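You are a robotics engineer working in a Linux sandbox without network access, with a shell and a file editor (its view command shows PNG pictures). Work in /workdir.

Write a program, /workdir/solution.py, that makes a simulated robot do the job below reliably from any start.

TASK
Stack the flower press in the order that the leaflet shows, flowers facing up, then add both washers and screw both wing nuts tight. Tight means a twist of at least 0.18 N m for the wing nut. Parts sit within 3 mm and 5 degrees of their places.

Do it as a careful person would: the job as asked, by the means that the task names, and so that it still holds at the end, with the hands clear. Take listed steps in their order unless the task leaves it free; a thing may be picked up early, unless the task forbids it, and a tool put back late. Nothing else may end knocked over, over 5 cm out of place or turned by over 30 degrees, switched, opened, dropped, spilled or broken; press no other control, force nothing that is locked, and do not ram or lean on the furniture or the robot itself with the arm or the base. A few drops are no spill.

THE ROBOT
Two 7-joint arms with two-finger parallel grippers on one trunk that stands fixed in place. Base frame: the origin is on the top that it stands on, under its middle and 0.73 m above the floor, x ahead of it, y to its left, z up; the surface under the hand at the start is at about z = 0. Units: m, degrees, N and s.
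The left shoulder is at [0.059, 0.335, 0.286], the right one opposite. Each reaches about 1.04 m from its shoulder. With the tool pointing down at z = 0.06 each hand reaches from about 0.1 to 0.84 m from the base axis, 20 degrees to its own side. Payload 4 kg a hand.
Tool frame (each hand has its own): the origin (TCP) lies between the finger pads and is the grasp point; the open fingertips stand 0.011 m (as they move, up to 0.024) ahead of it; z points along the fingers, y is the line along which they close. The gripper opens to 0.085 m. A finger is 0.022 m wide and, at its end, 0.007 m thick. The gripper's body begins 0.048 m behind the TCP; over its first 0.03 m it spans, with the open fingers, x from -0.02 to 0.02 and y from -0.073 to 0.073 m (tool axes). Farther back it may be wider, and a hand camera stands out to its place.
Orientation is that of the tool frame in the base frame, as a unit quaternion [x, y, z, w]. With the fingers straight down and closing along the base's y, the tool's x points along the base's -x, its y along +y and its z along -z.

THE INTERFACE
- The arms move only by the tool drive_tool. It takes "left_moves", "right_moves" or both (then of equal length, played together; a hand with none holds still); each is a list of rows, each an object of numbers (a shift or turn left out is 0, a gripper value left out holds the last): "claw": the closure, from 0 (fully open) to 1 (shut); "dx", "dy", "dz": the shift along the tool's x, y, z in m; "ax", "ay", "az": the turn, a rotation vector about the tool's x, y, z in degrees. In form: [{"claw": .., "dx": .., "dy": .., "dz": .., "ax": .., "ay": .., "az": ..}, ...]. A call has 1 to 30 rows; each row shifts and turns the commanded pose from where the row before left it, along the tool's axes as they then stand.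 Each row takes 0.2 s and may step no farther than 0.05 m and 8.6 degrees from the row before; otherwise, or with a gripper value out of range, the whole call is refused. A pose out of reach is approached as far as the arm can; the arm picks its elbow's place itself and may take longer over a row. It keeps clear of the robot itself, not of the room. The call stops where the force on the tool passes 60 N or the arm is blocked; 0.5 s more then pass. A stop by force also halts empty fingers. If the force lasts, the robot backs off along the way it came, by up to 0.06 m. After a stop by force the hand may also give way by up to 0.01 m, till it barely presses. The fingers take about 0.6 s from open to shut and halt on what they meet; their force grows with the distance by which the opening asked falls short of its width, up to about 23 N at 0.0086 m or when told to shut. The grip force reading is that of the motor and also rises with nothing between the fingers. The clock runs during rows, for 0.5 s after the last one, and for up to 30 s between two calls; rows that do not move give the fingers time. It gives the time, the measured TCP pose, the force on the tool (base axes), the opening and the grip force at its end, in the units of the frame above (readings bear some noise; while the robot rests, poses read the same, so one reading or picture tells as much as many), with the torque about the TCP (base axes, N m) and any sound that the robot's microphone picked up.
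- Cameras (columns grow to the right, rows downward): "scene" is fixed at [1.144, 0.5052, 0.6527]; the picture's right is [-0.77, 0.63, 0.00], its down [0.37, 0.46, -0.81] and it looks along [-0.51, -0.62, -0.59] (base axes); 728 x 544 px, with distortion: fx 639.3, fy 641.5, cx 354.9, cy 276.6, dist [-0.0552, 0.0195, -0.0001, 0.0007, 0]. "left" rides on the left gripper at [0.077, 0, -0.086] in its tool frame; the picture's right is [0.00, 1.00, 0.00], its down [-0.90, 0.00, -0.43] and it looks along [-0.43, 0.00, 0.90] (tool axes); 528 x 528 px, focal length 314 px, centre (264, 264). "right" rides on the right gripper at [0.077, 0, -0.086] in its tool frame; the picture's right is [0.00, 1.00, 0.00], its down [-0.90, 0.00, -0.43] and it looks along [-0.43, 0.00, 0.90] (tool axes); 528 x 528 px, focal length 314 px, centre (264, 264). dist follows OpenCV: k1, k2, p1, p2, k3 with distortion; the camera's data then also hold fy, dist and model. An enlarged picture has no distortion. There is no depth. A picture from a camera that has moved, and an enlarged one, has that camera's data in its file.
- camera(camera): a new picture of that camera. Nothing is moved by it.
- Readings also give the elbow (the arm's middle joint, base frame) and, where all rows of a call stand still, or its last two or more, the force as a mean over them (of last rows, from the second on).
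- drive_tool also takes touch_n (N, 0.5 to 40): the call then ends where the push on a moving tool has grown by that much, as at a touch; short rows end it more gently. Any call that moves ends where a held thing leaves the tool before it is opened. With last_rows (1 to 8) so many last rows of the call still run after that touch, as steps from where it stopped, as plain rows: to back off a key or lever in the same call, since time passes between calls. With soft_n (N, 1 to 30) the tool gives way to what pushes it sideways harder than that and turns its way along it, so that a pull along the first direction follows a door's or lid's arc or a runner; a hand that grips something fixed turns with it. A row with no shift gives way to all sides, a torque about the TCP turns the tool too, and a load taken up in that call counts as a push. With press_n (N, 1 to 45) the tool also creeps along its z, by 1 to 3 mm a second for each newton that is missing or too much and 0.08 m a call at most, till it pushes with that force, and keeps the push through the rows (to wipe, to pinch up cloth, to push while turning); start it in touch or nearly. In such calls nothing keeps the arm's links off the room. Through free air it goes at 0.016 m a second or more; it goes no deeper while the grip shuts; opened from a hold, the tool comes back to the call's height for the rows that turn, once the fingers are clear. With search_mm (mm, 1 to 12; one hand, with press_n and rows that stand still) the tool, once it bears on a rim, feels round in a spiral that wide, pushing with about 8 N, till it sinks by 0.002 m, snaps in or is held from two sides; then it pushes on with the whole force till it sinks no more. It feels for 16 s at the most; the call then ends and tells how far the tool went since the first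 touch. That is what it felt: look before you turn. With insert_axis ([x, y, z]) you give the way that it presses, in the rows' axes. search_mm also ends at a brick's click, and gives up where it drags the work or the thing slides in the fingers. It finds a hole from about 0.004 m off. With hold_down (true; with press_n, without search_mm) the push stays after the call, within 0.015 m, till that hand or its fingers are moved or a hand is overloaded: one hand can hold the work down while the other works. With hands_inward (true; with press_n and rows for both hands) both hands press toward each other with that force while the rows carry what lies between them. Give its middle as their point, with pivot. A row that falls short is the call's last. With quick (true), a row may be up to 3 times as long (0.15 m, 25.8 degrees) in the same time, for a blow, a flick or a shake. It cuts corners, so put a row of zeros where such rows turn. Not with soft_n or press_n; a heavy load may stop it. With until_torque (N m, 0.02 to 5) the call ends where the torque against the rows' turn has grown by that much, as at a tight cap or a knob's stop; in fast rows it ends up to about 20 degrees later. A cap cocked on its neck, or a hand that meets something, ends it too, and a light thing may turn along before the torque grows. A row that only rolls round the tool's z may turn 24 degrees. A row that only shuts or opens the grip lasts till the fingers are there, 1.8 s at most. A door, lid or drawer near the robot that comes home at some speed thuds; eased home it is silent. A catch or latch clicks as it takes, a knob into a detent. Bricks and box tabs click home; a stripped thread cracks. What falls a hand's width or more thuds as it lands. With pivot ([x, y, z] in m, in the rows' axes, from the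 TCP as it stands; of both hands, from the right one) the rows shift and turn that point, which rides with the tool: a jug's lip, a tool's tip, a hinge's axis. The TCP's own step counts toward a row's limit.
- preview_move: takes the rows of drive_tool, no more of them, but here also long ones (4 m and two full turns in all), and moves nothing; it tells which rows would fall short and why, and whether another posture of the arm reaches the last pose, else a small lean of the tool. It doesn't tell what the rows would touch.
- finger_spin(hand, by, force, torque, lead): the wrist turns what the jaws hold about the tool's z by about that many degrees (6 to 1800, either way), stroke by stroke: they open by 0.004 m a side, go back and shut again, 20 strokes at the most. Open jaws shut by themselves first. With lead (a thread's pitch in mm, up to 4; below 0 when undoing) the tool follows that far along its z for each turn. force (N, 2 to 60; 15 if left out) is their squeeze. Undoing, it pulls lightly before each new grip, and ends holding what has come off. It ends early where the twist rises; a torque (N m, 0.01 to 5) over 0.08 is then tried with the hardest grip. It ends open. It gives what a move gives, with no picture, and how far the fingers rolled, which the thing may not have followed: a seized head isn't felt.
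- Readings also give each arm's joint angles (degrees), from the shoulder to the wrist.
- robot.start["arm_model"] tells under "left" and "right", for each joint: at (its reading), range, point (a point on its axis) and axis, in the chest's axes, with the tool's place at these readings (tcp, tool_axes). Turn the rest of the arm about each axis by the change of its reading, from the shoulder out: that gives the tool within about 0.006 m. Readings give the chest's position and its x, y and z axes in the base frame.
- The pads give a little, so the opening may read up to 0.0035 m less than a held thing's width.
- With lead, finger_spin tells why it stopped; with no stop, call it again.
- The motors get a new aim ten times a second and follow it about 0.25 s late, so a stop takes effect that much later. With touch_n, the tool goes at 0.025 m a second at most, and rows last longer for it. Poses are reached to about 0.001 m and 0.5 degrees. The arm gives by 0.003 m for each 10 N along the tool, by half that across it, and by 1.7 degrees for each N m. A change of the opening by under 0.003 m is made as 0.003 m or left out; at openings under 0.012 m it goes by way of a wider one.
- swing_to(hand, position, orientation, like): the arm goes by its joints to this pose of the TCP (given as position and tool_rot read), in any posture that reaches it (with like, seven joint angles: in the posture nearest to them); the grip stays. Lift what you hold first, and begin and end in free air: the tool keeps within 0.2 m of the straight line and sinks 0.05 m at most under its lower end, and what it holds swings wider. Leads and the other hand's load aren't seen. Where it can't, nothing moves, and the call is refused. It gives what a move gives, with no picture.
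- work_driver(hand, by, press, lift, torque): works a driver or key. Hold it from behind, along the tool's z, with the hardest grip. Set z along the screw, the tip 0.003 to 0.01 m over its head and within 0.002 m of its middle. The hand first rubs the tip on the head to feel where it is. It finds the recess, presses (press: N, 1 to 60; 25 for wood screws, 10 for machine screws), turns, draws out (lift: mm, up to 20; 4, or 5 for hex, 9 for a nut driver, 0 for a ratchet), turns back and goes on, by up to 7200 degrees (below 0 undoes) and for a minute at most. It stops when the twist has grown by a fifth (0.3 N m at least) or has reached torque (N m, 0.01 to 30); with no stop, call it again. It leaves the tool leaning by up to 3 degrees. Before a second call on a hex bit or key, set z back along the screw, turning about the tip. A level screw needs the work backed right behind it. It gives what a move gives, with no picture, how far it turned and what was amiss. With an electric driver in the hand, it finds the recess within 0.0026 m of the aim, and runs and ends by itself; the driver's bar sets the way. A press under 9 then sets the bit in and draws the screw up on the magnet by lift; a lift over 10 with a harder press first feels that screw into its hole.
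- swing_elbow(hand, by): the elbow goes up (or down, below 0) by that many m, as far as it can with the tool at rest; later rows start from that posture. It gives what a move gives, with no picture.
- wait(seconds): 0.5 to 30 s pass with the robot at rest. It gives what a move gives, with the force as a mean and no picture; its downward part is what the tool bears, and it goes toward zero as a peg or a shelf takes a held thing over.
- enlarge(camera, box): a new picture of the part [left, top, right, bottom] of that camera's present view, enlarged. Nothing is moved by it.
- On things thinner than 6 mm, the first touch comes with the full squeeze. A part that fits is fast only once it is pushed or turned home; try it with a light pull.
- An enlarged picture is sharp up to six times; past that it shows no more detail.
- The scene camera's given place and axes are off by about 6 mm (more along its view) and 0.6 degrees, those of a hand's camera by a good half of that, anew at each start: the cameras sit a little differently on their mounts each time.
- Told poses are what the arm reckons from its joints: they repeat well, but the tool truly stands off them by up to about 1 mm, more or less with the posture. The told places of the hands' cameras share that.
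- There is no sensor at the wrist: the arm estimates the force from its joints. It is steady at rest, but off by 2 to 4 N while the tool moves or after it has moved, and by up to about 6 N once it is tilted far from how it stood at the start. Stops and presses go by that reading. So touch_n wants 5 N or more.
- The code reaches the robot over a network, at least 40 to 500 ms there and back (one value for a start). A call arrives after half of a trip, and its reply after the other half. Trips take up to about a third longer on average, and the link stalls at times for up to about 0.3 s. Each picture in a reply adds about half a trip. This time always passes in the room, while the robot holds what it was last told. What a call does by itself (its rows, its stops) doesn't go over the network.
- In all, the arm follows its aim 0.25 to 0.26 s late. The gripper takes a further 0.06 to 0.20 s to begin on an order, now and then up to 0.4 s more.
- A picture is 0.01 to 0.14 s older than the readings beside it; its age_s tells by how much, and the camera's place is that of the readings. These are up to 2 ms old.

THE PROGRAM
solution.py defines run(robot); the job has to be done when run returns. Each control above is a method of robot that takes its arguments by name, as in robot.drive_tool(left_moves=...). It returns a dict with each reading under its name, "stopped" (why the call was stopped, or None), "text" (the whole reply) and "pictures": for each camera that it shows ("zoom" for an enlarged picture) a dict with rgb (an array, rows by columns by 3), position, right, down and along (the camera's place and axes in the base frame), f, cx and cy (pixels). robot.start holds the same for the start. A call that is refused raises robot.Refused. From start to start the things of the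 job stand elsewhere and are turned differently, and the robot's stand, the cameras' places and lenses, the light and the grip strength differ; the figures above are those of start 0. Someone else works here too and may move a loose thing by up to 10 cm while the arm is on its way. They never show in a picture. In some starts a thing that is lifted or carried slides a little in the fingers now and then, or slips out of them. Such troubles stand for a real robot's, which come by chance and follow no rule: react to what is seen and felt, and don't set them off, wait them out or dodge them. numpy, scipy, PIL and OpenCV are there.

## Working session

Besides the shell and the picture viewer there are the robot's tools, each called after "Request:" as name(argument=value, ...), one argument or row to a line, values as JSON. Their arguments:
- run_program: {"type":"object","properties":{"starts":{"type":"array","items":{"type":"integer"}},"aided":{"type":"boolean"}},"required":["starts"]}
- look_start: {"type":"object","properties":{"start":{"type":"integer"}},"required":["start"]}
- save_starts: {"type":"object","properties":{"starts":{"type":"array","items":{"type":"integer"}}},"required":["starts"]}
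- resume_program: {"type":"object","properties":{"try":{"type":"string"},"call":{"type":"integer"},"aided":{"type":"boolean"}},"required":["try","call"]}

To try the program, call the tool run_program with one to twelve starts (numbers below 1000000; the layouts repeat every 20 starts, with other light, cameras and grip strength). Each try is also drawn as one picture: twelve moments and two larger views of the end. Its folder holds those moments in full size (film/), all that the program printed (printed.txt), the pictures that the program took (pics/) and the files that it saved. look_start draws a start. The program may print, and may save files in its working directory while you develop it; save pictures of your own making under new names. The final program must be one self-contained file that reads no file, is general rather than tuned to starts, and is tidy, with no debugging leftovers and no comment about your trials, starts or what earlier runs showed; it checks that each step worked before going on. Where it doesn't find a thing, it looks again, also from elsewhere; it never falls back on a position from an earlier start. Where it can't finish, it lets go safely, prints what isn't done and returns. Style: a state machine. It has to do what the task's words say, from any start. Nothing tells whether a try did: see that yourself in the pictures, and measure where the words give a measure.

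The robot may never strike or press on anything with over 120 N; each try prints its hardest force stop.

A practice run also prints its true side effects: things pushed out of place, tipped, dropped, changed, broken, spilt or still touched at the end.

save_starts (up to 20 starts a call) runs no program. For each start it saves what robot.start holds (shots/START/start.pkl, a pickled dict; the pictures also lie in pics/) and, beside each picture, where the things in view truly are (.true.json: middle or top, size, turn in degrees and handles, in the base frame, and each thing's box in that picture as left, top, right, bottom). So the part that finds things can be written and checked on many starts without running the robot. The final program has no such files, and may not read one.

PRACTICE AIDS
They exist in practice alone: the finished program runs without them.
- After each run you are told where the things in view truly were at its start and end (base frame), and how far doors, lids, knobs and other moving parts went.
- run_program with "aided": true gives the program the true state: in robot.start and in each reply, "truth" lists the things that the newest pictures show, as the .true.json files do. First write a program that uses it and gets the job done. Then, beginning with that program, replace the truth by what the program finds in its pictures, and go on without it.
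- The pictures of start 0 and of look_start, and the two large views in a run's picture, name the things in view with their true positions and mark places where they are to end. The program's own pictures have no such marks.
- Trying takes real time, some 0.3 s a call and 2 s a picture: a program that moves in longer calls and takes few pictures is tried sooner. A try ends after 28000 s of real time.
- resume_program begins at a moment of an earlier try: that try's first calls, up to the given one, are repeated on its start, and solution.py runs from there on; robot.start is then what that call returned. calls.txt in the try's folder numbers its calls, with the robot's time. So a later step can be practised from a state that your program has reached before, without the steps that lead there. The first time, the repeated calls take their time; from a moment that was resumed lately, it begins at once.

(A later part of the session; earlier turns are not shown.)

```bash
cd /workdir; cat dev/dbg.py; cat res.sh res2.sh lg.sh sm.sh; cat dev/lib.py; grep -n "def board_colour_in" -A22 dev/p*.py
```

```text
# dev only
import pickle,time
np.set_printoptions(precision=4,suppress=True,linewidth=200)
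def rep(a,tag=''):
    p=a.pose
    print('    ',tag,a.side[0],'p',(p[:3]*1000).round(1),p[3:].round(1),'err',((a.frame-a.aim)[:3,3]*1000).round(1),'F',a.read('ft_force'),'w',a.opening,(a.reading['stopped'] or '')[:90],a.reading.get('sound') or '',flush=True)
def note(*a): print('    ',*[np.round(x,3) if isinstance(x,(float,np.floating,np.ndarray)) else x for x in a],flush=True)
def note_state(job,state):
    if state.__name__!='next_step': print('>',state.__name__,job.steps[job.done] if job.done<len(job.steps) else '','t',getattr(job.robot,'clock',0),'n',getattr(job.robot,'n',0),'cpu %.0f'%time.process_time(),flush=True)
def slip_text(a,b):
    s=invert(a)@b
    return '%s %s'%((s[:3,3]*1000).round(1),np.degrees(cv2.Rodrigues(s[:3,:3])[0].ravel()).round(1))
def stock_text(found): return ' | '.join('%s %.0f,%.0f,%.1f y%.0f t%.0f s%.2f%s'%(p.kind,*(p.centre*1000),p.yaw,tilt_of(p.frame),p.score,' under '+p.under if p.under else '') for p in found)
def posture_text(a):
    q=np.array(a.read('joint angles'))
    return 'q %s %s %s'%(a.side[0],q.round().astype(int).tolist(),slip_text(a.aim,a.frame))
def stroke_text(a):
    T=[(t['centre'],t['yaw']) for t in a.reading.get('truth') or [] if ('nut' in t['name'] and t['centre'][2]>0.04 and gap(t['centre'],a.pose)<0.03) or 'base' in t['name']]
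    return '%s az %.0f F %s Tz %.2f w %.1f %s %s'%((a.pose[:3]*1000).round(1),a.pose[3],a.read('ft_force'),a.read('torque')[2],a.opening*1000,T or '',a.reading.get('sound') or '')
_n=[0]; _shown=[]
def show(views,pts,frame,support=None): _shown[:]=[views,pts,frame,support]
def save_shown(name):
    views,pts,frame,support=_shown; ims=[]
    for v in views:
        im=np.clip(v.rgb*(0.6+0.4*v.clear[...,None]),0,255).astype(np.uint8)[:,:,::-1].copy()
        for i,u in enumerate(v.project(apply(frame,pts))):
            s=1 if support is None else support[i]
            if abs(u).max()<5000: cv2.circle(im,(int((u[0]-.5)*16),int((u[1]-.5)*16)),16,(0,255,0) if s==1 else (0,0,255) if s==0 else (255,0,0),-1,cv2.LINE_AA,4)
        ims.append(im)
    cv2.imwrite(name,np.hstack(ims))
def truth_survey(job,truth):
    job.loose=[]
    for t in truth:
        n=t['name']; c=np.array(t['centre'])
        if 'leaflet' in n: job.room.leaflet=level_frame(at_height(c,0)+0.0965*heading(t['yaw']-90),t['yaw'])
        elif n=='press base': job.room.press=level_frame(at_height(c,BOARD_Z),t['yaw'])
        elif n=='washer': job.loose.append(Part('washer',level_frame(at_height(c,0.0166),0.)))
        elif n=='wing nut': job.loose.append(Part('nut',level_frame(at_height(c,BOARD_Z),t['yaw']-90)@NUT_LYING))
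        else:
            k='spacer' if 'spacer' in n else 'lid' if 'lid' in n else n.split()[0]
            job.loose.append(Part(k,level_frame(at_height(c,t['foot_top_z'][0]+THICKNESS[k]),t['yaw'])))
    job.plan_steps(['spacer','fern','spacer','poppy','spacer','marigold','spacer','lavender','spacer','lid'])
def dump(job):
    if not hasattr(job.robot,'n'): return ''
    st={k:v for k,v in job.__dict__.items() if k not in('arms','room','robot','overview','arm','to_calibrate','loose','random')}
    st['loose']=[(p.kind,p.frame,p.score,p.under) for p in job.loose]
    arms=[{k:v for k,v in a.__dict__.items() if k not in('room','robot','lens','load')} for a in job.arms]
    for a in arms: a['reading']={k:v for k,v in a['reading'].items() if k not in('pictures','text','truth','arm_model')}
    lens=[{k:v for k,v in a.lens.__dict__.items() if k not in('rgb','clear')} for a in job.arms]
    name='job%d.pkl'%job.robot.n
    pickle.dump((st,arms,job.room.__dict__,lens,job.arms.index(job.arm)),open(name,'wb'))
    return name
def restore(robot,name):
    st,arms,room,lens,active=pickle.load(open(name,'rb'))
    job=Job.__new__(Job); job.misses=0; job.holds_tried=[]; job.tight_at={}; job.nut_heights={}; job.turned=0; job.press_home=None; job.__dict__.update(st); job.robot=robot; job.room=Room(); job.room.__dict__.update(room); job.room.holder=None
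    job.loose=[Part(*p) for p in st['loose']]; job.arms=[]; job.to_calibrate=[]; job.random=np.random.default_rng(0)
    for d,l in zip(arms,lens):
        a=Arm.__new__(Arm); a.gains=1.0; a.__dict__.update(d); a.robot=robot; a.room=job.room; a.load=None; job.arms.append(a)
        a.lens=View.__new__(View); a.lens.__dict__.update(l)
    job.arm=job.arms[active]
    return job
class Counted:
    def __init__(s,r,n=0): s.r=r; s.n=n; s.start=r.start; s.Refused=r.Refused; s.clock=0
    def __getattr__(s,k):
        f=getattr(s.r,k)
        def g(**kw):
            s.n+=1; t=time.time(); c=s.clock; s.last=f(**kw); s.clock=s.last.get('clock',s.clock)
            with open('times.txt','a') as o: o.write('%d %s sim %.1f real %.1f\n'%(s.n,k,s.clock-c,time.time()-t))
            if s.last.get('sound'): print('     SOUND',s.last['sound'])
            return s.last
        return g
def run(robot):
    job=Job(Counted(robot)); job.run(job.next_step)
#!/bin/bash
# res.sh runs/X/jobN.pkl [state] : build a solution that resumes from that pickle
cd /workdir; ./emb.sh $1 >/dev/null; N=$(basename $1 .pkl); N=${N#job}
cat > /tmp/x.py <<P
def run(robot):
    job=restore(Counted(robot,$N),'emb.pkl'); job.run(job.${2:-next_step})
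P
./build.sh dev/dbg.py dev/_emb.py /tmp/x.py; echo call $N
#!/bin/bash
# res2.sh runs/X/jobN.pkl CALL state [python code] : resume at any call from an earlier pickle
cd /workdir; ./emb.sh $1 >/dev/null
cat > /tmp/x.py <<P
def run(robot):
    job=restore(Counted(robot,$2),'emb.pkl')
    for a in job.arms:
        a.reading=robot.start; a.aim=a.frame; a.parked=a.pose[2]>0.35
    job.arm=min(job.arms,key=lambda a:a.pose[2])
    $4
    job.run(job.$3)
P
./build.sh dev/dbg.py dev/_emb.py /tmp/x.py; echo call $2
#!/bin/sh
cut -c1-170 runs/$1*/printed.txt | grep -v "^     q " | grep -v "stroke \[" | grep -v "holder \[" | grep -v "^     bear" | grep -v "^     stop"
#!/bin/sh
# short summary of a run
for d in runs/$1*/; do echo $d; grep -E "Setback|SOUND|CHEAP|Not done|stacked|Traceback|Error|> put_down|> shift|> drag|> straighten|SHORT" $d/printed.txt | cut -c1-150; tail -1 $d/times.txt; awk '{t+=$6} END{print t/60 " min"}' $d/times.txt; done
import json,sys,glob,pickle,time,os
_d='/workdir/dev'
for _f in sorted(glob.glob(_d+'/p[0-9]*.py')): exec(compile(open(_f).read(),_f,'exec'))
np.set_printoptions(precision=4,suppress=True,linewidth=170)
sys.path.insert(0,_d+'/..')
from mont import mont
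def load(f):
    d=json.load(open(f[:-4]+'.json')); d={k:(np.array(v) if isinstance(v,list) else v) for k,v in d.items()}
    d['rgb']=cv2.imread(f)[:,:,::-1].copy(); return d
def bgr(a): return np.clip(a,0,255).astype(np.uint8)[:,:,::-1].copy()
def draw(im,view,pts,col=(0,255,0),r=1):
    for u in view.project(np.asarray(pts)): 
        if abs(u).max()<5000: cv2.circle(im,(int((u[0]-.5)*16),int((u[1]-.5)*16)),r*16,col,-1,cv2.LINE_AA,4)
def things(i):
    th={}
    for c in ['scene','left','right']:
        for x in json.load(open(f'shots/{i}/pics/000_{c}.true.json'))['things']: th[(x['name'],tuple(x.get('centre',[0])))]=x
    return list(th.values())
STARTS=sorted(int(f.split('/')[1]) for f in glob.glob('shots/*/start.pkl'))
exec(open(_d+'/dbg.py').read())
def layout(i):
    """offline Job for layout i, from the saved truth"""
    i=33 if i==13 else i
    class R: start=pickle.load(open(f'shots/{i}/start.pkl','rb'))
    job=Job(R); T=things(i)
    for k in STARTS:
        if k%20==i%20 and k!=i: T=T+[t for t in things(k) if not any(t['name']==u['name'] and gap(t.get('centre',[9,9]),u.get('centre',[0,0]))<0.01 for u in T)]
    truth_survey(job,[t for t in T if any(w in t['name'] for w in ('press','spacer','blotter','washer','nut')) and 'centre' in t])
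    v=View(R.start['pictures']['scene']); job.room.board=find_board(v)
    if job.room.leaflet is None: job.room.leaflet=find_leaflet(v,job.room.board)
    return job
def terms(self,poses,opening=FULL_OPENING):
    import inspect
    poses = np.atleast_2d(poses)
    joints, elbow, wrist = self.posture(poses)
    slack = np.minimum(joints - self.limits[:, 0], self.limits[:, 1] - joints) - JOINT_MARGIN
    spheres = hand_spheres(opening)
    hand = poses[:, None, :3] + np.einsum("nij,kj->nki", tool_axes(poses[:, 3], poses[:, 4]), spheres[:, :3])
    links = np.stack([a + t * (b - a) for a, b in ((self.shoulder, elbow), (elbow, wrist)) for t in np.linspace(0.25, 1, 6)], axis=1)
    for k in range(len(poses)):
        w=(self.room.to_work(hand[k])-spheres[:,3])[2:]
        print('   ',self.side[0],poses[k].round(3),'q',joints[k].round(),'slack %.0f'%slack[k].min(),'span %.3f'%np.linalg.norm(wrist[k]-self.shoulder),'work %.3f(%d)'%(w.min(),w.argmin()+2),'leaf %.3f'%(self.room.to_leaflet(hand[k])-spheres[:,3]).min(),'links %.3f'%np.minimum(self.room.to_work(links[k]),self.room.to_leaflet(links[k])).min(),'ease %.2f'%self.ease(poses[k],opening)[0])
def pic_of(run,call):
    calls=[int(l.split()[0]) for l in open(f'runs/{run}/calls.txt') if l.split() and l.split()[0].isdigit() and l.split()[-1] in('enlarge','camera')]
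    pics=sorted([f for f in glob.glob(f'runs/{run}/pics/*.png') if '/000_' not in f],key=lambda f:int(os.path.basename(f).split('_')[0]))
    return pics[calls.index(call)]
import re
def states_of(run):
    """(name, step text, first call, last call, side, log text) for each state of a debug run"""
    txt=open(f'runs/{run}/printed.txt').read(); out=[]; side='right'
    chunks=txt.split('\n> ')[1:]
    for a,b in zip(chunks,chunks[1:]):
        n0,n1=(int(re.search(r' n (\d+)',x).group(1)) for x in (a,b))
        m=re.search(r'plan (\w+)',a); side=m.group(1) if m else side
        out.append((a.split()[0],a.split('\n')[0],n0+1,n1,side,a))
    return out
def calls_of(run): return {int(l.split()[0]):l.split()[-1] for l in open(f'runs/{run}/calls.txt') if l.split() and l.split()[0].isdigit()}
def offline_job(run,gain_calls):
    """a Job for a run that left no dump: layout from the truth, colour gains from its own pictures"""
    job=layout(int(run.split('start')[1])%20); job.loose=[]
    for n in gain_calls:
        f=pic_of(run,n); a=job.arms['right' in f]
        a.gains=a.gains*colour_gains(a._view(load(f)),job.room.board)
    return job
def view_of(job,run,n,opening=0.085,side=None):
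    f=pic_of(run,n); a=job.arms['right' in f if side is None else side=='right']
    a.reading=dict(a.reading); a.reading[f'{a.side}_gripper_width']=opening
    return a._view(load(f))
dev/p3_parts.py:25:def board_colour_in(view, board):
dev/p3_parts.py-26-    """The board's colour in a picture; the colours of the parts are judged against it."""
dev/p3_parts.py-27-    patch = Patch(view, board, np.subtract(BOARD_SIZE, 0.04), 0.004)
dev/p3_parts.py-28-    if patch.seen.sum() < 50:
dev/p3_parts.py-29-        raise Setback("the board is not in sight")
dev/p3_parts.py-30-    tone = log_colour(patch.rgb) @ np.float32([0.87, -0.13, -0.73])
dev/p3_parts.py-31-    return patch.colour(tone < np.percentile(tone[patch.seen], 35))
dev/p3_parts.py-32-
dev/p3_parts.py-33-
dev/p3_parts.py-34-def colour_gains(view, board):
dev/p3_parts.py-35-    """Factors for red, green and blue that give the board its true tint in a picture."""
dev/p3_parts.py-36-    gains = BOARD_COLOUR / np.maximum(board_colour_in(view, board), 1.0)
dev/p3_parts.py-37-    return gains / np.prod(gains) ** (1 / 3)
dev/p3_parts.py-38-
dev/p3_parts.py-39-
dev/p3_parts.py-40-class Ground:
dev/p3_parts.py-41-    """Where the board is bare, as far as a picture shows it."""
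dev/p3_parts.py-42-
dev/p3_parts.py-43-    PITCH = 0.0015
dev/p3_parts.py-44-
dev/p3_parts.py-45-    def __init__(self, view, board):
dev/p3_parts.py-46-        self.board = board
dev/p3_parts.py-47-        patch = Patch(view, board, BOARD_SIZE, self.PITCH)
```

```bash
cd /workdir; for r in 051_start1047 051_start1048 050_start1022 050_start1001 050_start1014; do echo "== $r"; ./lg.sh $r | awk '/> take_washer/{p=1} /> take_nut/{p=0} p' | grep -E "^>|bolt|in hand|entered|felt|washer on|Setback|grasp" ; done; ls runs/051_start1047*/*.pkl runs/051_start1048*/*.pkl runs/050_start10{22,01,14}*/*.pkl | tr '\n' ' '
```

```text
== 051_start1047
> take_washer ('washer', 1) t 367.7 n 281 cpu 42
> lift_washer ('washer', 1) t 377.5 n 290 cpu 43
     grasp l p [424.4 119.3  36. ] [50.1 -0.1] err [-0.3 -0.   0.4] F [-0.6, 0.6, -0.5] w 0.0175  
> thread_washer ('washer', 1) t 380.5 n 292 cpu 43
     bolt [-0.093  0.124]
     in hand [0.4 0.3 0.1] [ 0.2  0.3 -0. ] 0.931
     entered l p [422.1 -28.4  93.6] [50.1  0.3] err [0. 0. 0.] F [0.0, 0.8, -1.1] w 0.0175 stopped in row 1 (left hand): the force on the tool changed by as much as was 
     felt l p [425. -32.  88.] [49.9  0.6] err [-1.5 -1.3 -2. ] F [-0.6, 2.4, -0.5] w 0.0175  
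     bolt [ 3.68  -3.525]
     over the bolt 0.476 68.658 0.672
> check_washer ('washer', 1) t 408.3 n 304 cpu 43
     bolt [-0.176  0.143]
     washer on the lid [-0.137 -0.347] 1.118
> take_washer ('washer', -1) t 408.3 n 305 cpu 43
> lift_washer ('washer', -1) t 417.8 n 314 cpu 44
     grasp l p [615.2 -71.1  34.8] [49.8 -0.1] err [-0.  -0.6 -0.4] F [-0.6, 0.4, -0.1] w 0.0175  
> thread_washer ('washer', -1) t 420.7 n 316 cpu 44
Setback: the bolt is not in sight.
> recover ('washer', -1) t 422.1 n 318 cpu 44
> thread_washer ('washer', -1) t 422.1 n 318 cpu 44
Setback: the bolt is not in sight.
> recover ('washer', -1) t 426.1 n 320 cpu 44
> thread_washer ('washer', -1) t 426.1 n 320 cpu 44
Setback: the bolt is not in sight.
> recover ('washer', -1) t 427.9 n 322 cpu 44
> put_down ('washer', -1) t 427.9 n 322 cpu 44
> locate_press ('washer', -1) t 438.1 n 327 cpu 44
> revisit_press ('washer', -1) t 440.0 n 329 cpu 45
> check_washer ('washer', -1) t 442.7 n 330 cpu 45
     bolt [1.241 0.174]
     washer on the lid [ 3.875 -2.959] 0.148
> search ('washer', -1) t 442.7 n 331 cpu 46
> take_washer ('washer', -1) t 445.5 n 333 cpu 46
> lift_washer ('washer', -1) t 457.9 n 344 cpu 47
     grasp l p [615.4 -72.   35.2] [50.1 -0.1] err [-0.5  0.8 -0.4] F [-0.3, 1.4, -0.9] w 0.0175  
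> thread_washer ('washer', -1) t 460.8 n 346 cpu 47
     bolt [ 0.124 -0.196]
     in hand [1.2 0.5 1.1] [ 0.4 -0.3  0. ] 0.931
     entered l p [556.7 -49.1  88.1] [34.9 -0.1] err [-0.2  0.4  0.1] F [-0.5, 2.3, -0.5] w 0.0175  
     bolt [0.109 0.048]
     over the bolt 0.852 70.064 0.638
> check_washer ('washer', -1) t 471.3 n 358 cpu 47
     bolt [-0.28  -0.478]
     washer on the lid [ 0.087 -0.459] 1.15
> straighten_press ('nut', 1) t 471.3 n 359 cpu 47
> search ('nut', 1) t 484.4 n 368 cpu 48
== 051_start1048
> take_washer ('washer', 1) t 377.2 n 295 cpu 49
> lift_washer ('washer', 1) t 393.2 n 307 cpu 50
     grasp l p [495.6 190.6  35.4] [50.2 -0.1] err [-0.2  0.3  0.1] F [-1.1, -1.2, 0.2] w 0.0176  
> thread_washer ('washer', 1) t 396.0 n 309 cpu 50
     bolt [ 0.55  -1.553]
     in hand [-0.4  0.5 -0.1] [-0.1  0.5 -0. ] 0.833
     entered l p [468.5  55.6  88.8] [50.3 -0.1] err [-0.3  0.7  0.7] F [-0.3, 0.0, 1.0] w 0.0176  
     bolt [0.125 0.167]
     over the bolt 0.542 69.968 0.65
> check_washer ('washer', 1) t 403.7 n 319 cpu 51
     bolt [-0.163 -0.259]
     washer on the lid [-0.106  0.56 ] 1.046
> take_washer ('washer', -1) t 403.7 n 320 cpu 51
> lift_washer ('washer', -1) t 420.5 n 330 cpu 52
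     grasp r p [682.5  -4.1  34.2] [49.7  9.9] err [-0.3 -0.4 -0.3] F [0.2, 1.4, 0.2] w 0.0176  
> thread_washer ('washer', -1) t 423.4 n 332 cpu 52
     bolt [0.025 1.59 ]
     in hand [-0.1 -0.   1.6] [ 0.3 -1.   0. ] 0.983
     entered r p [573.  -24.2  89.1] [49.7  8.9] err [-0.  -0.3  1. ] F [0.6, -0.2, -0.5] w 0.0176  
     felt r p [570.  -24.   88.6] [49.7  9. ] err [-0.2 -0.2 -1.9] F [2.2, -0.5, 2.6] w 0.0176  
     bolt [-2.298  0.068]
     over the bolt 0.666 71.747 0.746
> check_washer ('washer', -1) t 452.0 n 346 cpu 52
     bolt [0.409 0.15 ]
     washer on the lid [-0.275  0.45 ] 1.189
> search ('nut', 1) t 452.0 n 347 cpu 52
== 050_start1022
> take_washer ('washer', 1) t 395.3 n 302 cpu 60
> lift_washer ('washer', 1) t 412.2 n 313 cpu 62
     grasp r p [ 534.6 -235.    35.9] [10.   0.1] err [-0.1  0.1  0.1] F [0.0, -0.2, -0.1] w 0.0177  
> thread_washer ('washer', 1) t 414.9 n 315 cpu 62
     bolt [ 0.347 -0.977]
     in hand [0.1 0.1 0.3] [ 0.1 -0.1 -0. ] 0.95
     entered r p [ 479.9 -159.4   88. ] [10. -0.] err [-0.   0.  -0.6] F [0.2, 0.4, -1.8] w 0.0177  
     bolt [0.06 0.12]
     in hand [0.6 0.  0.8] [ 0.1 -0.6 -0. ] 0.847
> check_washer ('washer', 1) t 422.4 n 325 cpu 62
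     bolt [-0.372 -0.304]
     washer on the lid [-0.37   0.033] 1.121
> take_washer ('washer', -1) t 422.4 n 326 cpu 62
> lift_washer ('washer', -1) t 437.3 n 336 cpu 64
     grasp l p [534.9  34.5  35.4] [9.9 0. ] err [-0.1  0.1 -0.3] F [0.7, -1.3, 1.0] w 0.0177  
> thread_washer ('washer', -1) t 440.0 n 338 cpu 64
     bolt [-0.942  1.114]
     in hand [ 1.9 -0.5  1.8] [ 0.4  4.6 -0. ] 0.862
     entered l p [ 348.8 -193.7   93.5] [10.1  4.9] err [0. 0. 0.] F [0.5, -2.1, 1.2] w 0.0177 stopped in row 1 (left hand): the force on the tool changed by as much as w
     felt l p [ 350.9 -191.    89.3] [10.   4.7] err [-0.1  0.3 -0.8] F [0.9, -1.2, -0.3] w 0.0168  
     bolt [1.075 2.075]
     in hand [ 0.2 -0.1  1.2] [ -2.9 -20.9  -0. ] 0.897
> check_washer ('washer', -1) t 458.1 n 350 cpu 64
     bolt [ 0.134 -0.05 ]
     washer on the lid [0.19  0.329] 1.146
> search ('nut', 1) t 458.1 n 351 cpu 64
== 050_start1001
> take_washer ('washer', 1) t 423.3 n 308 cpu 71
> lift_washer ('washer', 1) t 433.8 n 318 cpu 73
     grasp l p [495.3 191.6  35.3] [50.   0.4] err [-0.7  0.7 -0.2] F [0.9, 2.1, 0.1] w 0.0176  
> thread_washer ('washer', 1) t 436.6 n 320 cpu 73
     bolt [-0.824 -0.409]
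     in hand [0.4 1.  1.6] [ 0.3 -1.   0. ] 0.931
     entered l p [503.   99.5  93.6] [50.1 -1.1] err [0. 0. 0.] F [1.0, 2.9, 1.1] w 0.0176 stopped in row 1 (left hand): the force on the tool changed by as much as was a
     felt l p [500.1  99.7  89.2] [50.2 -0.7] err [-0.   0.2 -0.4] F [0.7, 2.3, 0.2] w 0.0176  
     bolt [-1.893 -0.75 ]
     in hand [ 0.4 -0.   0.7] [ 0.8 -1.5 -0. ] 0.862
> check_washer ('washer', 1) t 451.4 n 334 cpu 74
     bolt [-0.129 -0.009]
     washer on the lid [ 0.44  -0.164] 1.117
> search ('washer', -1) t 451.4 n 335 cpu 74
> take_washer ('washer', -1) t 464.4 n 339 cpu 74
> lift_washer ('washer', -1) t 475.1 n 350 cpu 76
     grasp r p [684.   -3.6  35.5] [50.  10.5] err [ 0.5 -0.8  1.1] F [1.8, 0.7, 0.8] w 0.0176  
> thread_washer ('washer', -1) t 478.6 n 352 cpu 76
     bolt [1.329 2.193]
     in hand [ 0.6 -0.4  1.7] [ 0.2 -1.4 -0. ] 1.0
     entered r p [591.    3.6  89.6] [50.   9.2] err [ 0.5 -0.2  0.5] F [2.9, 0.3, 1.2] w 0.0176  
     bolt [-0.306 -0.079]
     in hand [0.3 0.  0.7] [-0.   0.3 -0. ] 0.898
> check_washer ('washer', -1) t 489.4 n 364 cpu 76
     bolt [ 0.305 -0.064]
     washer on the lid [-0.067  0.189] 1.142
> search ('nut', 1) t 489.4 n 365 cpu 76
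== 050_start1014
> take_washer ('washer', 1) t 385.5 n 292 cpu 58
> lift_washer ('washer', 1) t 397.4 n 303 cpu 59
     grasp r p [612.4 -73.3  34.9] [50.3 10.2] err [-0.9  0.5 -0.1] F [1.5, -0.7, 1.8] w 0.0176  
> thread_washer ('washer', 1) t 400.0 n 305 cpu 59
     bolt [0.093 0.335]
     in hand [0.1 1.4 1.1] [ 0.1 -0.9  0. ] 1.0
     entered r p [430.4  24.9  89.6] [50.   9.2] err [ 0.5 -0.1  0. ] F [1.3, -0.4, 0.7] w 0.0176  
     bolt [ 0.08  -0.171]
     in hand [1.6 0.1 3.5] [ 0.7 -1.7 -0. ] 0.845
Setback: the washer did not go over the bolt.
> recover ('washer', 1) t 407.4 n 314 cpu 60
> thread_washer ('washer', 1) t 408.5 n 315 cpu 60
     bolt [-0.431 -0.549]
     in hand [ 0.1 -0.1 -0.2] [0.3 3.6 0. ] 0.966
     entered r p [430.   33.2  89.7] [-70.3  11.1] err [0. 0. 0.] F [0.2, -1.2, 1.0] w 0.0176 stopped in row 1 (right hand): the force on the tool changed by as much as w
     felt r p [432.7  34.3  89.4] [-70.   11.1] err [-0.2 -0.4 -1.8] F [1.4, 1.3, 3.6] w 0.0164  
     bolt [1.232 5.474]
     in hand [-2.7 -0.  -1.3] [-1.4 -2.3 -0. ] 0.821
Setback: the washer did not go over the bolt.
> recover ('washer', 1) t 435.6 n 326 cpu 60
> thread_washer ('washer', 1) t 436.8 n 327 cpu 60
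     bolt [-1.117 -2.157]
     in hand [ 0.9 -0.   1.2] [ 0.2  2.3 -0. ] 0.982
     entered r p [431.4  34.8  92.9] [-69.7  11.4] err [0. 0. 0.] F [0.0, -1.0, 0.4] w 0.0164 stopped in row 1 (right hand): the force on the tool changed by as much as w
     felt r p [428.3  30.3  89.7] [-69.9  11.2] err [-1.6 -1.8 -1.7] F [0.7, -0.3, 2.5] w 0.0164  
     bolt [-2.576 -1.848]
     in hand [-0.7  0.1 -0.5] [-0.7 -2.8 -0. ] 0.895
Setback: the washer did not go over the bolt.
> recover ('washer', 1) t 461.3 n 338 cpu 61
> put_down ('washer', 1) t 462.4 n 339 cpu 61
Setback: the right arm fell short.
> recover ('washer', 1) t 466.0 n 340 cpu 61
> thread_washer ('washer', 1) t 466.0 n 340 cpu 61
     bolt [-0.881 -0.514]
     in hand [-0.3  0.  -0.6] [-0.6  0.3 -0. ] 0.982
     entered r p [428.3  26.3  89.4] [79.1  8.5] err [0. 0. 0.] F [0.0, -0.7, 2.0] w 0.0164 stopped in row 1 (right hand): the force on the tool changed by as much as was
     felt r p [429.7  24.8  89.3] [79.   9.2] err [ 0.1 -2.9 -1.8] F [-0.9, 3.4, 4.3] w 0.0164  
     bolt [ 1.36  -1.399]
     in hand [-0.9  0.1 -1.7] [-0.1  1.8  0. ] 0.931
> check_washer ('washer', 1) t 493.9 n 353 cpu 61
     bolt [0.334 0.226]
     washer on the lid [ 0.202 -0.482] 1.159
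> locate_press ('washer', -1) t 493.9 n 354 cpu 61
> take_washer ('washer', -1) t 495.9 n 356 cpu 63
> lift_washer ('washer', -1) t 506.9 n 366 cpu 64
     grasp r p [425.4 119.7  34.9] [49.8 -0.2] err [ 0.2 -0.6 -0.3] F [-0.1, -0.7, 1.1] w 0.0176  
> thread_washer ('washer', -1) t 510.5 n 368 cpu 64
     bolt [-1.706  2.975]
     in hand [ 0.3 -0.5  0.8] [ 0.1 -0.6  0. ] 0.983
     entered r p [537.7 -49.6  92.6] [49.8 -0.7] err [0. 0. 0.] F [0.4, -0.4, 0.7] w 0.0176 stopped in row 1 (right hand): the force on the tool changed by as much as was
     felt r p [536.4 -48.   87.7] [49.5 -0.6] err [-0.2  1.6 -2.5] F [2.3, -4.1, 4.0] w 0.0167  
     bolt [-1.259  0.688]
     in hand [-0.1 -0.1  1.6] [ 0.   1.4 -0. ] 0.828
> check_washer ('washer', -1) t 539.2 n 380 cpu 65
     bolt [ 0.198 -0.505]
     washer on the lid [0.069 0.522] 1.085
> search ('nut', 1) t 539.2 n 381 cpu 65
runs/050_start1001/job115.pkl runs/050_start1001/job141.pkl runs/050_start1001/job165.pkl runs/050_start1001/job186.pkl runs/050_start1001/job218.pkl runs/050_start1001/job241.pkl runs/050_start1001/job281.pkl runs/050_start1001/job305.pkl runs/050_start1001/job335.pkl runs/050_start1001/job365.pkl runs/050_start1001/job549.pkl runs/050_start1001/job67.pkl runs/050_start1001/job745.pkl runs/050_start1001/job776.pkl runs/050_start1001/job778.pkl runs/050_start1001/job782.pkl runs/050_start1001/job93.pkl runs/050_start1014/job112.pkl runs/050_start1014/job136.pkl runs/050_start1014/job160.pkl runs/050_start1014/job184.pkl runs/050_start1014/job208.pkl runs/050_start1014/job231.pkl runs/050_start1014/job269.pkl runs/050_start1014/job290.pkl runs/050_start1014/job354.pkl runs/050_start1014/job381.pkl runs/050_start1014/job579.pkl runs/050_start1014/job65.pkl runs/050_start1014/job805.pkl runs/050_start1014/job832.pkl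 runs/050_start1014/job834.pkl runs/050_start1014/job836.pkl runs/050_start1014/job89.pkl runs/050_start1022/job114.pkl runs/050_start1022/job139.pkl runs/050_start1022/job163.pkl runs/050_start1022/job185.pkl runs/050_start1022/job208.pkl runs/050_start1022/job253.pkl runs/050_start1022/job277.pkl runs/050_start1022/job300.pkl runs/050_start1022/job326.pkl runs/050_start1022/job351.pkl runs/050_start1022/job547.pkl runs/050_start1022/job65.pkl runs/050_start1022/job738.pkl runs/050_start1022/job740.pkl runs/050_start1022/job742.pkl runs/050_start1022/job91.pkl runs/051_start1047/job115.pkl runs/051_start1047/job140.pkl runs/051_start1047/job164.pkl runs/051_start1047/job185.pkl runs/051_start1047/job209.pkl runs/051_start1047/job233.pkl runs/051_start1047/job255.pkl runs/051_start1047/job279.pkl runs/051_start1047/job305.pkl runs/051_start1047/job359.pkl runs/051_start1047/job535.pkl runs/051_start1047/job66.pkl runs/051_start1047/job689.pkl runs/051_start1047/job716.pkl runs/051_start1047/job718.pkl runs/051_start1047/job720.pkl runs/051_start1047/job92.pkl runs/051_start1048/job118.pkl runs/051_start1048/job143.pkl runs/051_start1048/job164.pkl runs/051_start1048/job188.pkl runs/051_start1048/job211.pkl runs/051_start1048/job233.pkl runs/051_start1048/job269.pkl runs/051_start1048/job293.pkl runs/051_start1048/job320.pkl runs/051_start1048/job347.pkl runs/051_start1048/job518.pkl runs/051_start1048/job659.pkl runs/051_start1048/job66.pkl runs/051_start1048/job670.pkl runs/051_start1048/job672.pkl runs/051_start1048/job94.pkl 
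```

```bash
cd /workdir; sed -n 1,133p dev/p1_geometry.py | grep -nE "^[A-Z_]+.*=" ; sed -n 40,80p dev/p3_parts.py
```

```text
20:PLATE_SIZE = (0.160, 0.055)
21:HOLE_X = 0.066
22:HOLE_RADIUS = 0.0038
23:FLOWERS = ("fern", "poppy", "marigold", "lavender")
24:KIT = (*FLOWERS, *5 * ["spacer"], "lid")
25:THICKNESS = {"base": 0.014, "lid": 0.012, "spacer": 0.004, **dict.fromkeys(FLOWERS, 0.0025)}
26:BOARD_SIZE = (0.76, 0.33)
27:BOARD_COLOUR = (110, 128, 142)
28:BOARD_Z = 0.008
29:RAIL_Z = 0.015
30:BOLT_TOP_Z = 0.074
31:BOLT_RADIUS = 0.003
32:BOLT_FLAT_RADIUS = 0.002
33:BOLT_CHAMFER = 0.0012
34:WASHER_RADIUS = 0.009
35:WASHER_BORE = 0.0033
36:WASHER_THICKNESS = 0.0016
37:HUB_RADIUS = 0.0067
38:HUB_BORE = 0.0034
39:HUB_HEIGHT = 0.009
40:WING_RADIUS = 0.017
41:WING_TIP = 0.012
42:NUT_HEIGHT = 0.0186
43:THREAD_PITCH = 0.001
44:WING_OUTLINE = 0.001 * np.array([(6.7, 1.5), (9.2, 2.2), (16.5, 10.5), (16.9, 12.0), (16.2, 16.0),
46:LEAFLET_SIZE = (0.420, 0.3035)
47:LEAFLET_SLOPE = np.radians(60.0)
48:LEAFLET_CELL = (0.0803, 0.088)
49:LEAFLET_TOP_ROW = 0.0765
51:UP = np.array([0.0, 0.0, 1.0])
class Ground:
    """Where the board is bare, as far as a picture shows it."""

    PITCH = 0.0015

    def __init__(self, view, board):
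        self.board = board
        patch = Patch(view, board, BOARD_SIZE, self.PITCH)
        red, _, blue = np.moveaxis(log_colour(patch.rgb) - log_colour(board_colour_in(view, board)), -1, 0)
        taken = np.uint8(patch.seen & (board_margin(board, patch.points) > 0.01) & (red - blue > 0.3))
        taken = cv2.morphologyEx(taken, cv2.MORPH_OPEN, np.ones((2, 2), np.uint8))
        self.distance = cv2.distanceTransform(1 - taken, cv2.DIST_L2, 5) * self.PITCH

    def clearance(self, points):
        """Level distance from each point to the nearest thing on the board."""
        cells = apply(invert(self.board), points)[..., 1::-1] / self.PITCH + np.array(self.distance.shape) // 2
        cells = np.clip(cells.round().astype(int), 0, np.array(self.distance.shape) - 1)
        return self.distance[cells[..., 0], cells[..., 1]]


def leaflet_sheet(leaflet):
    """Frame in the middle of the printed sheet, from the frame at the middle of its foot."""
    return leaflet @ nudge([0, 0, 0, LEAFLET_SLOPE, 0, 0]) @ level_frame((0, LEAFLET_SIZE[1] / 2, 0), 0.0)


def fit_leaflet(view, leaflet, spread, reaches):
    sheet = leaflet_sheet(np.eye(4))
    points, normals, tangents = rectangle_outline(LEAFLET_SIZE)
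    outline = apply(sheet, points), normals @ sheet[:3, :3].T, tangents @ sheet[:3, :3].T
    return fit_outline([view], outline, leaflet, spread, reaches, whiteness)


def find_leaflet(view, board):
    """Frame of the leaflet, which stands along the edge of the board that is nearer to the robot."""
    fits = []
    for distance in (0.01, 0.05):
        foot = board @ level_frame((0, BOARD_SIZE[1] / 2 + distance, -BOARD_Z), 0.0)
        patch = Patch(view, leaflet_sheet(foot), (0.9, 0.45), 0.004)
        _, centre, _ = find_rectangle(patch, whiteness, LEAFLET_SIZE, 0.25)
        guess = translated(foot, view.at_level(centre, patch.frame[2, 3]) - patch.frame[:3, 3])
        fits.append(fit_leaflet(view, guess, (0.04, 0.04, 0.01, 0.01, 0.01, 0.08), (0.03, 0.02, 0.01, 0.005)))
```

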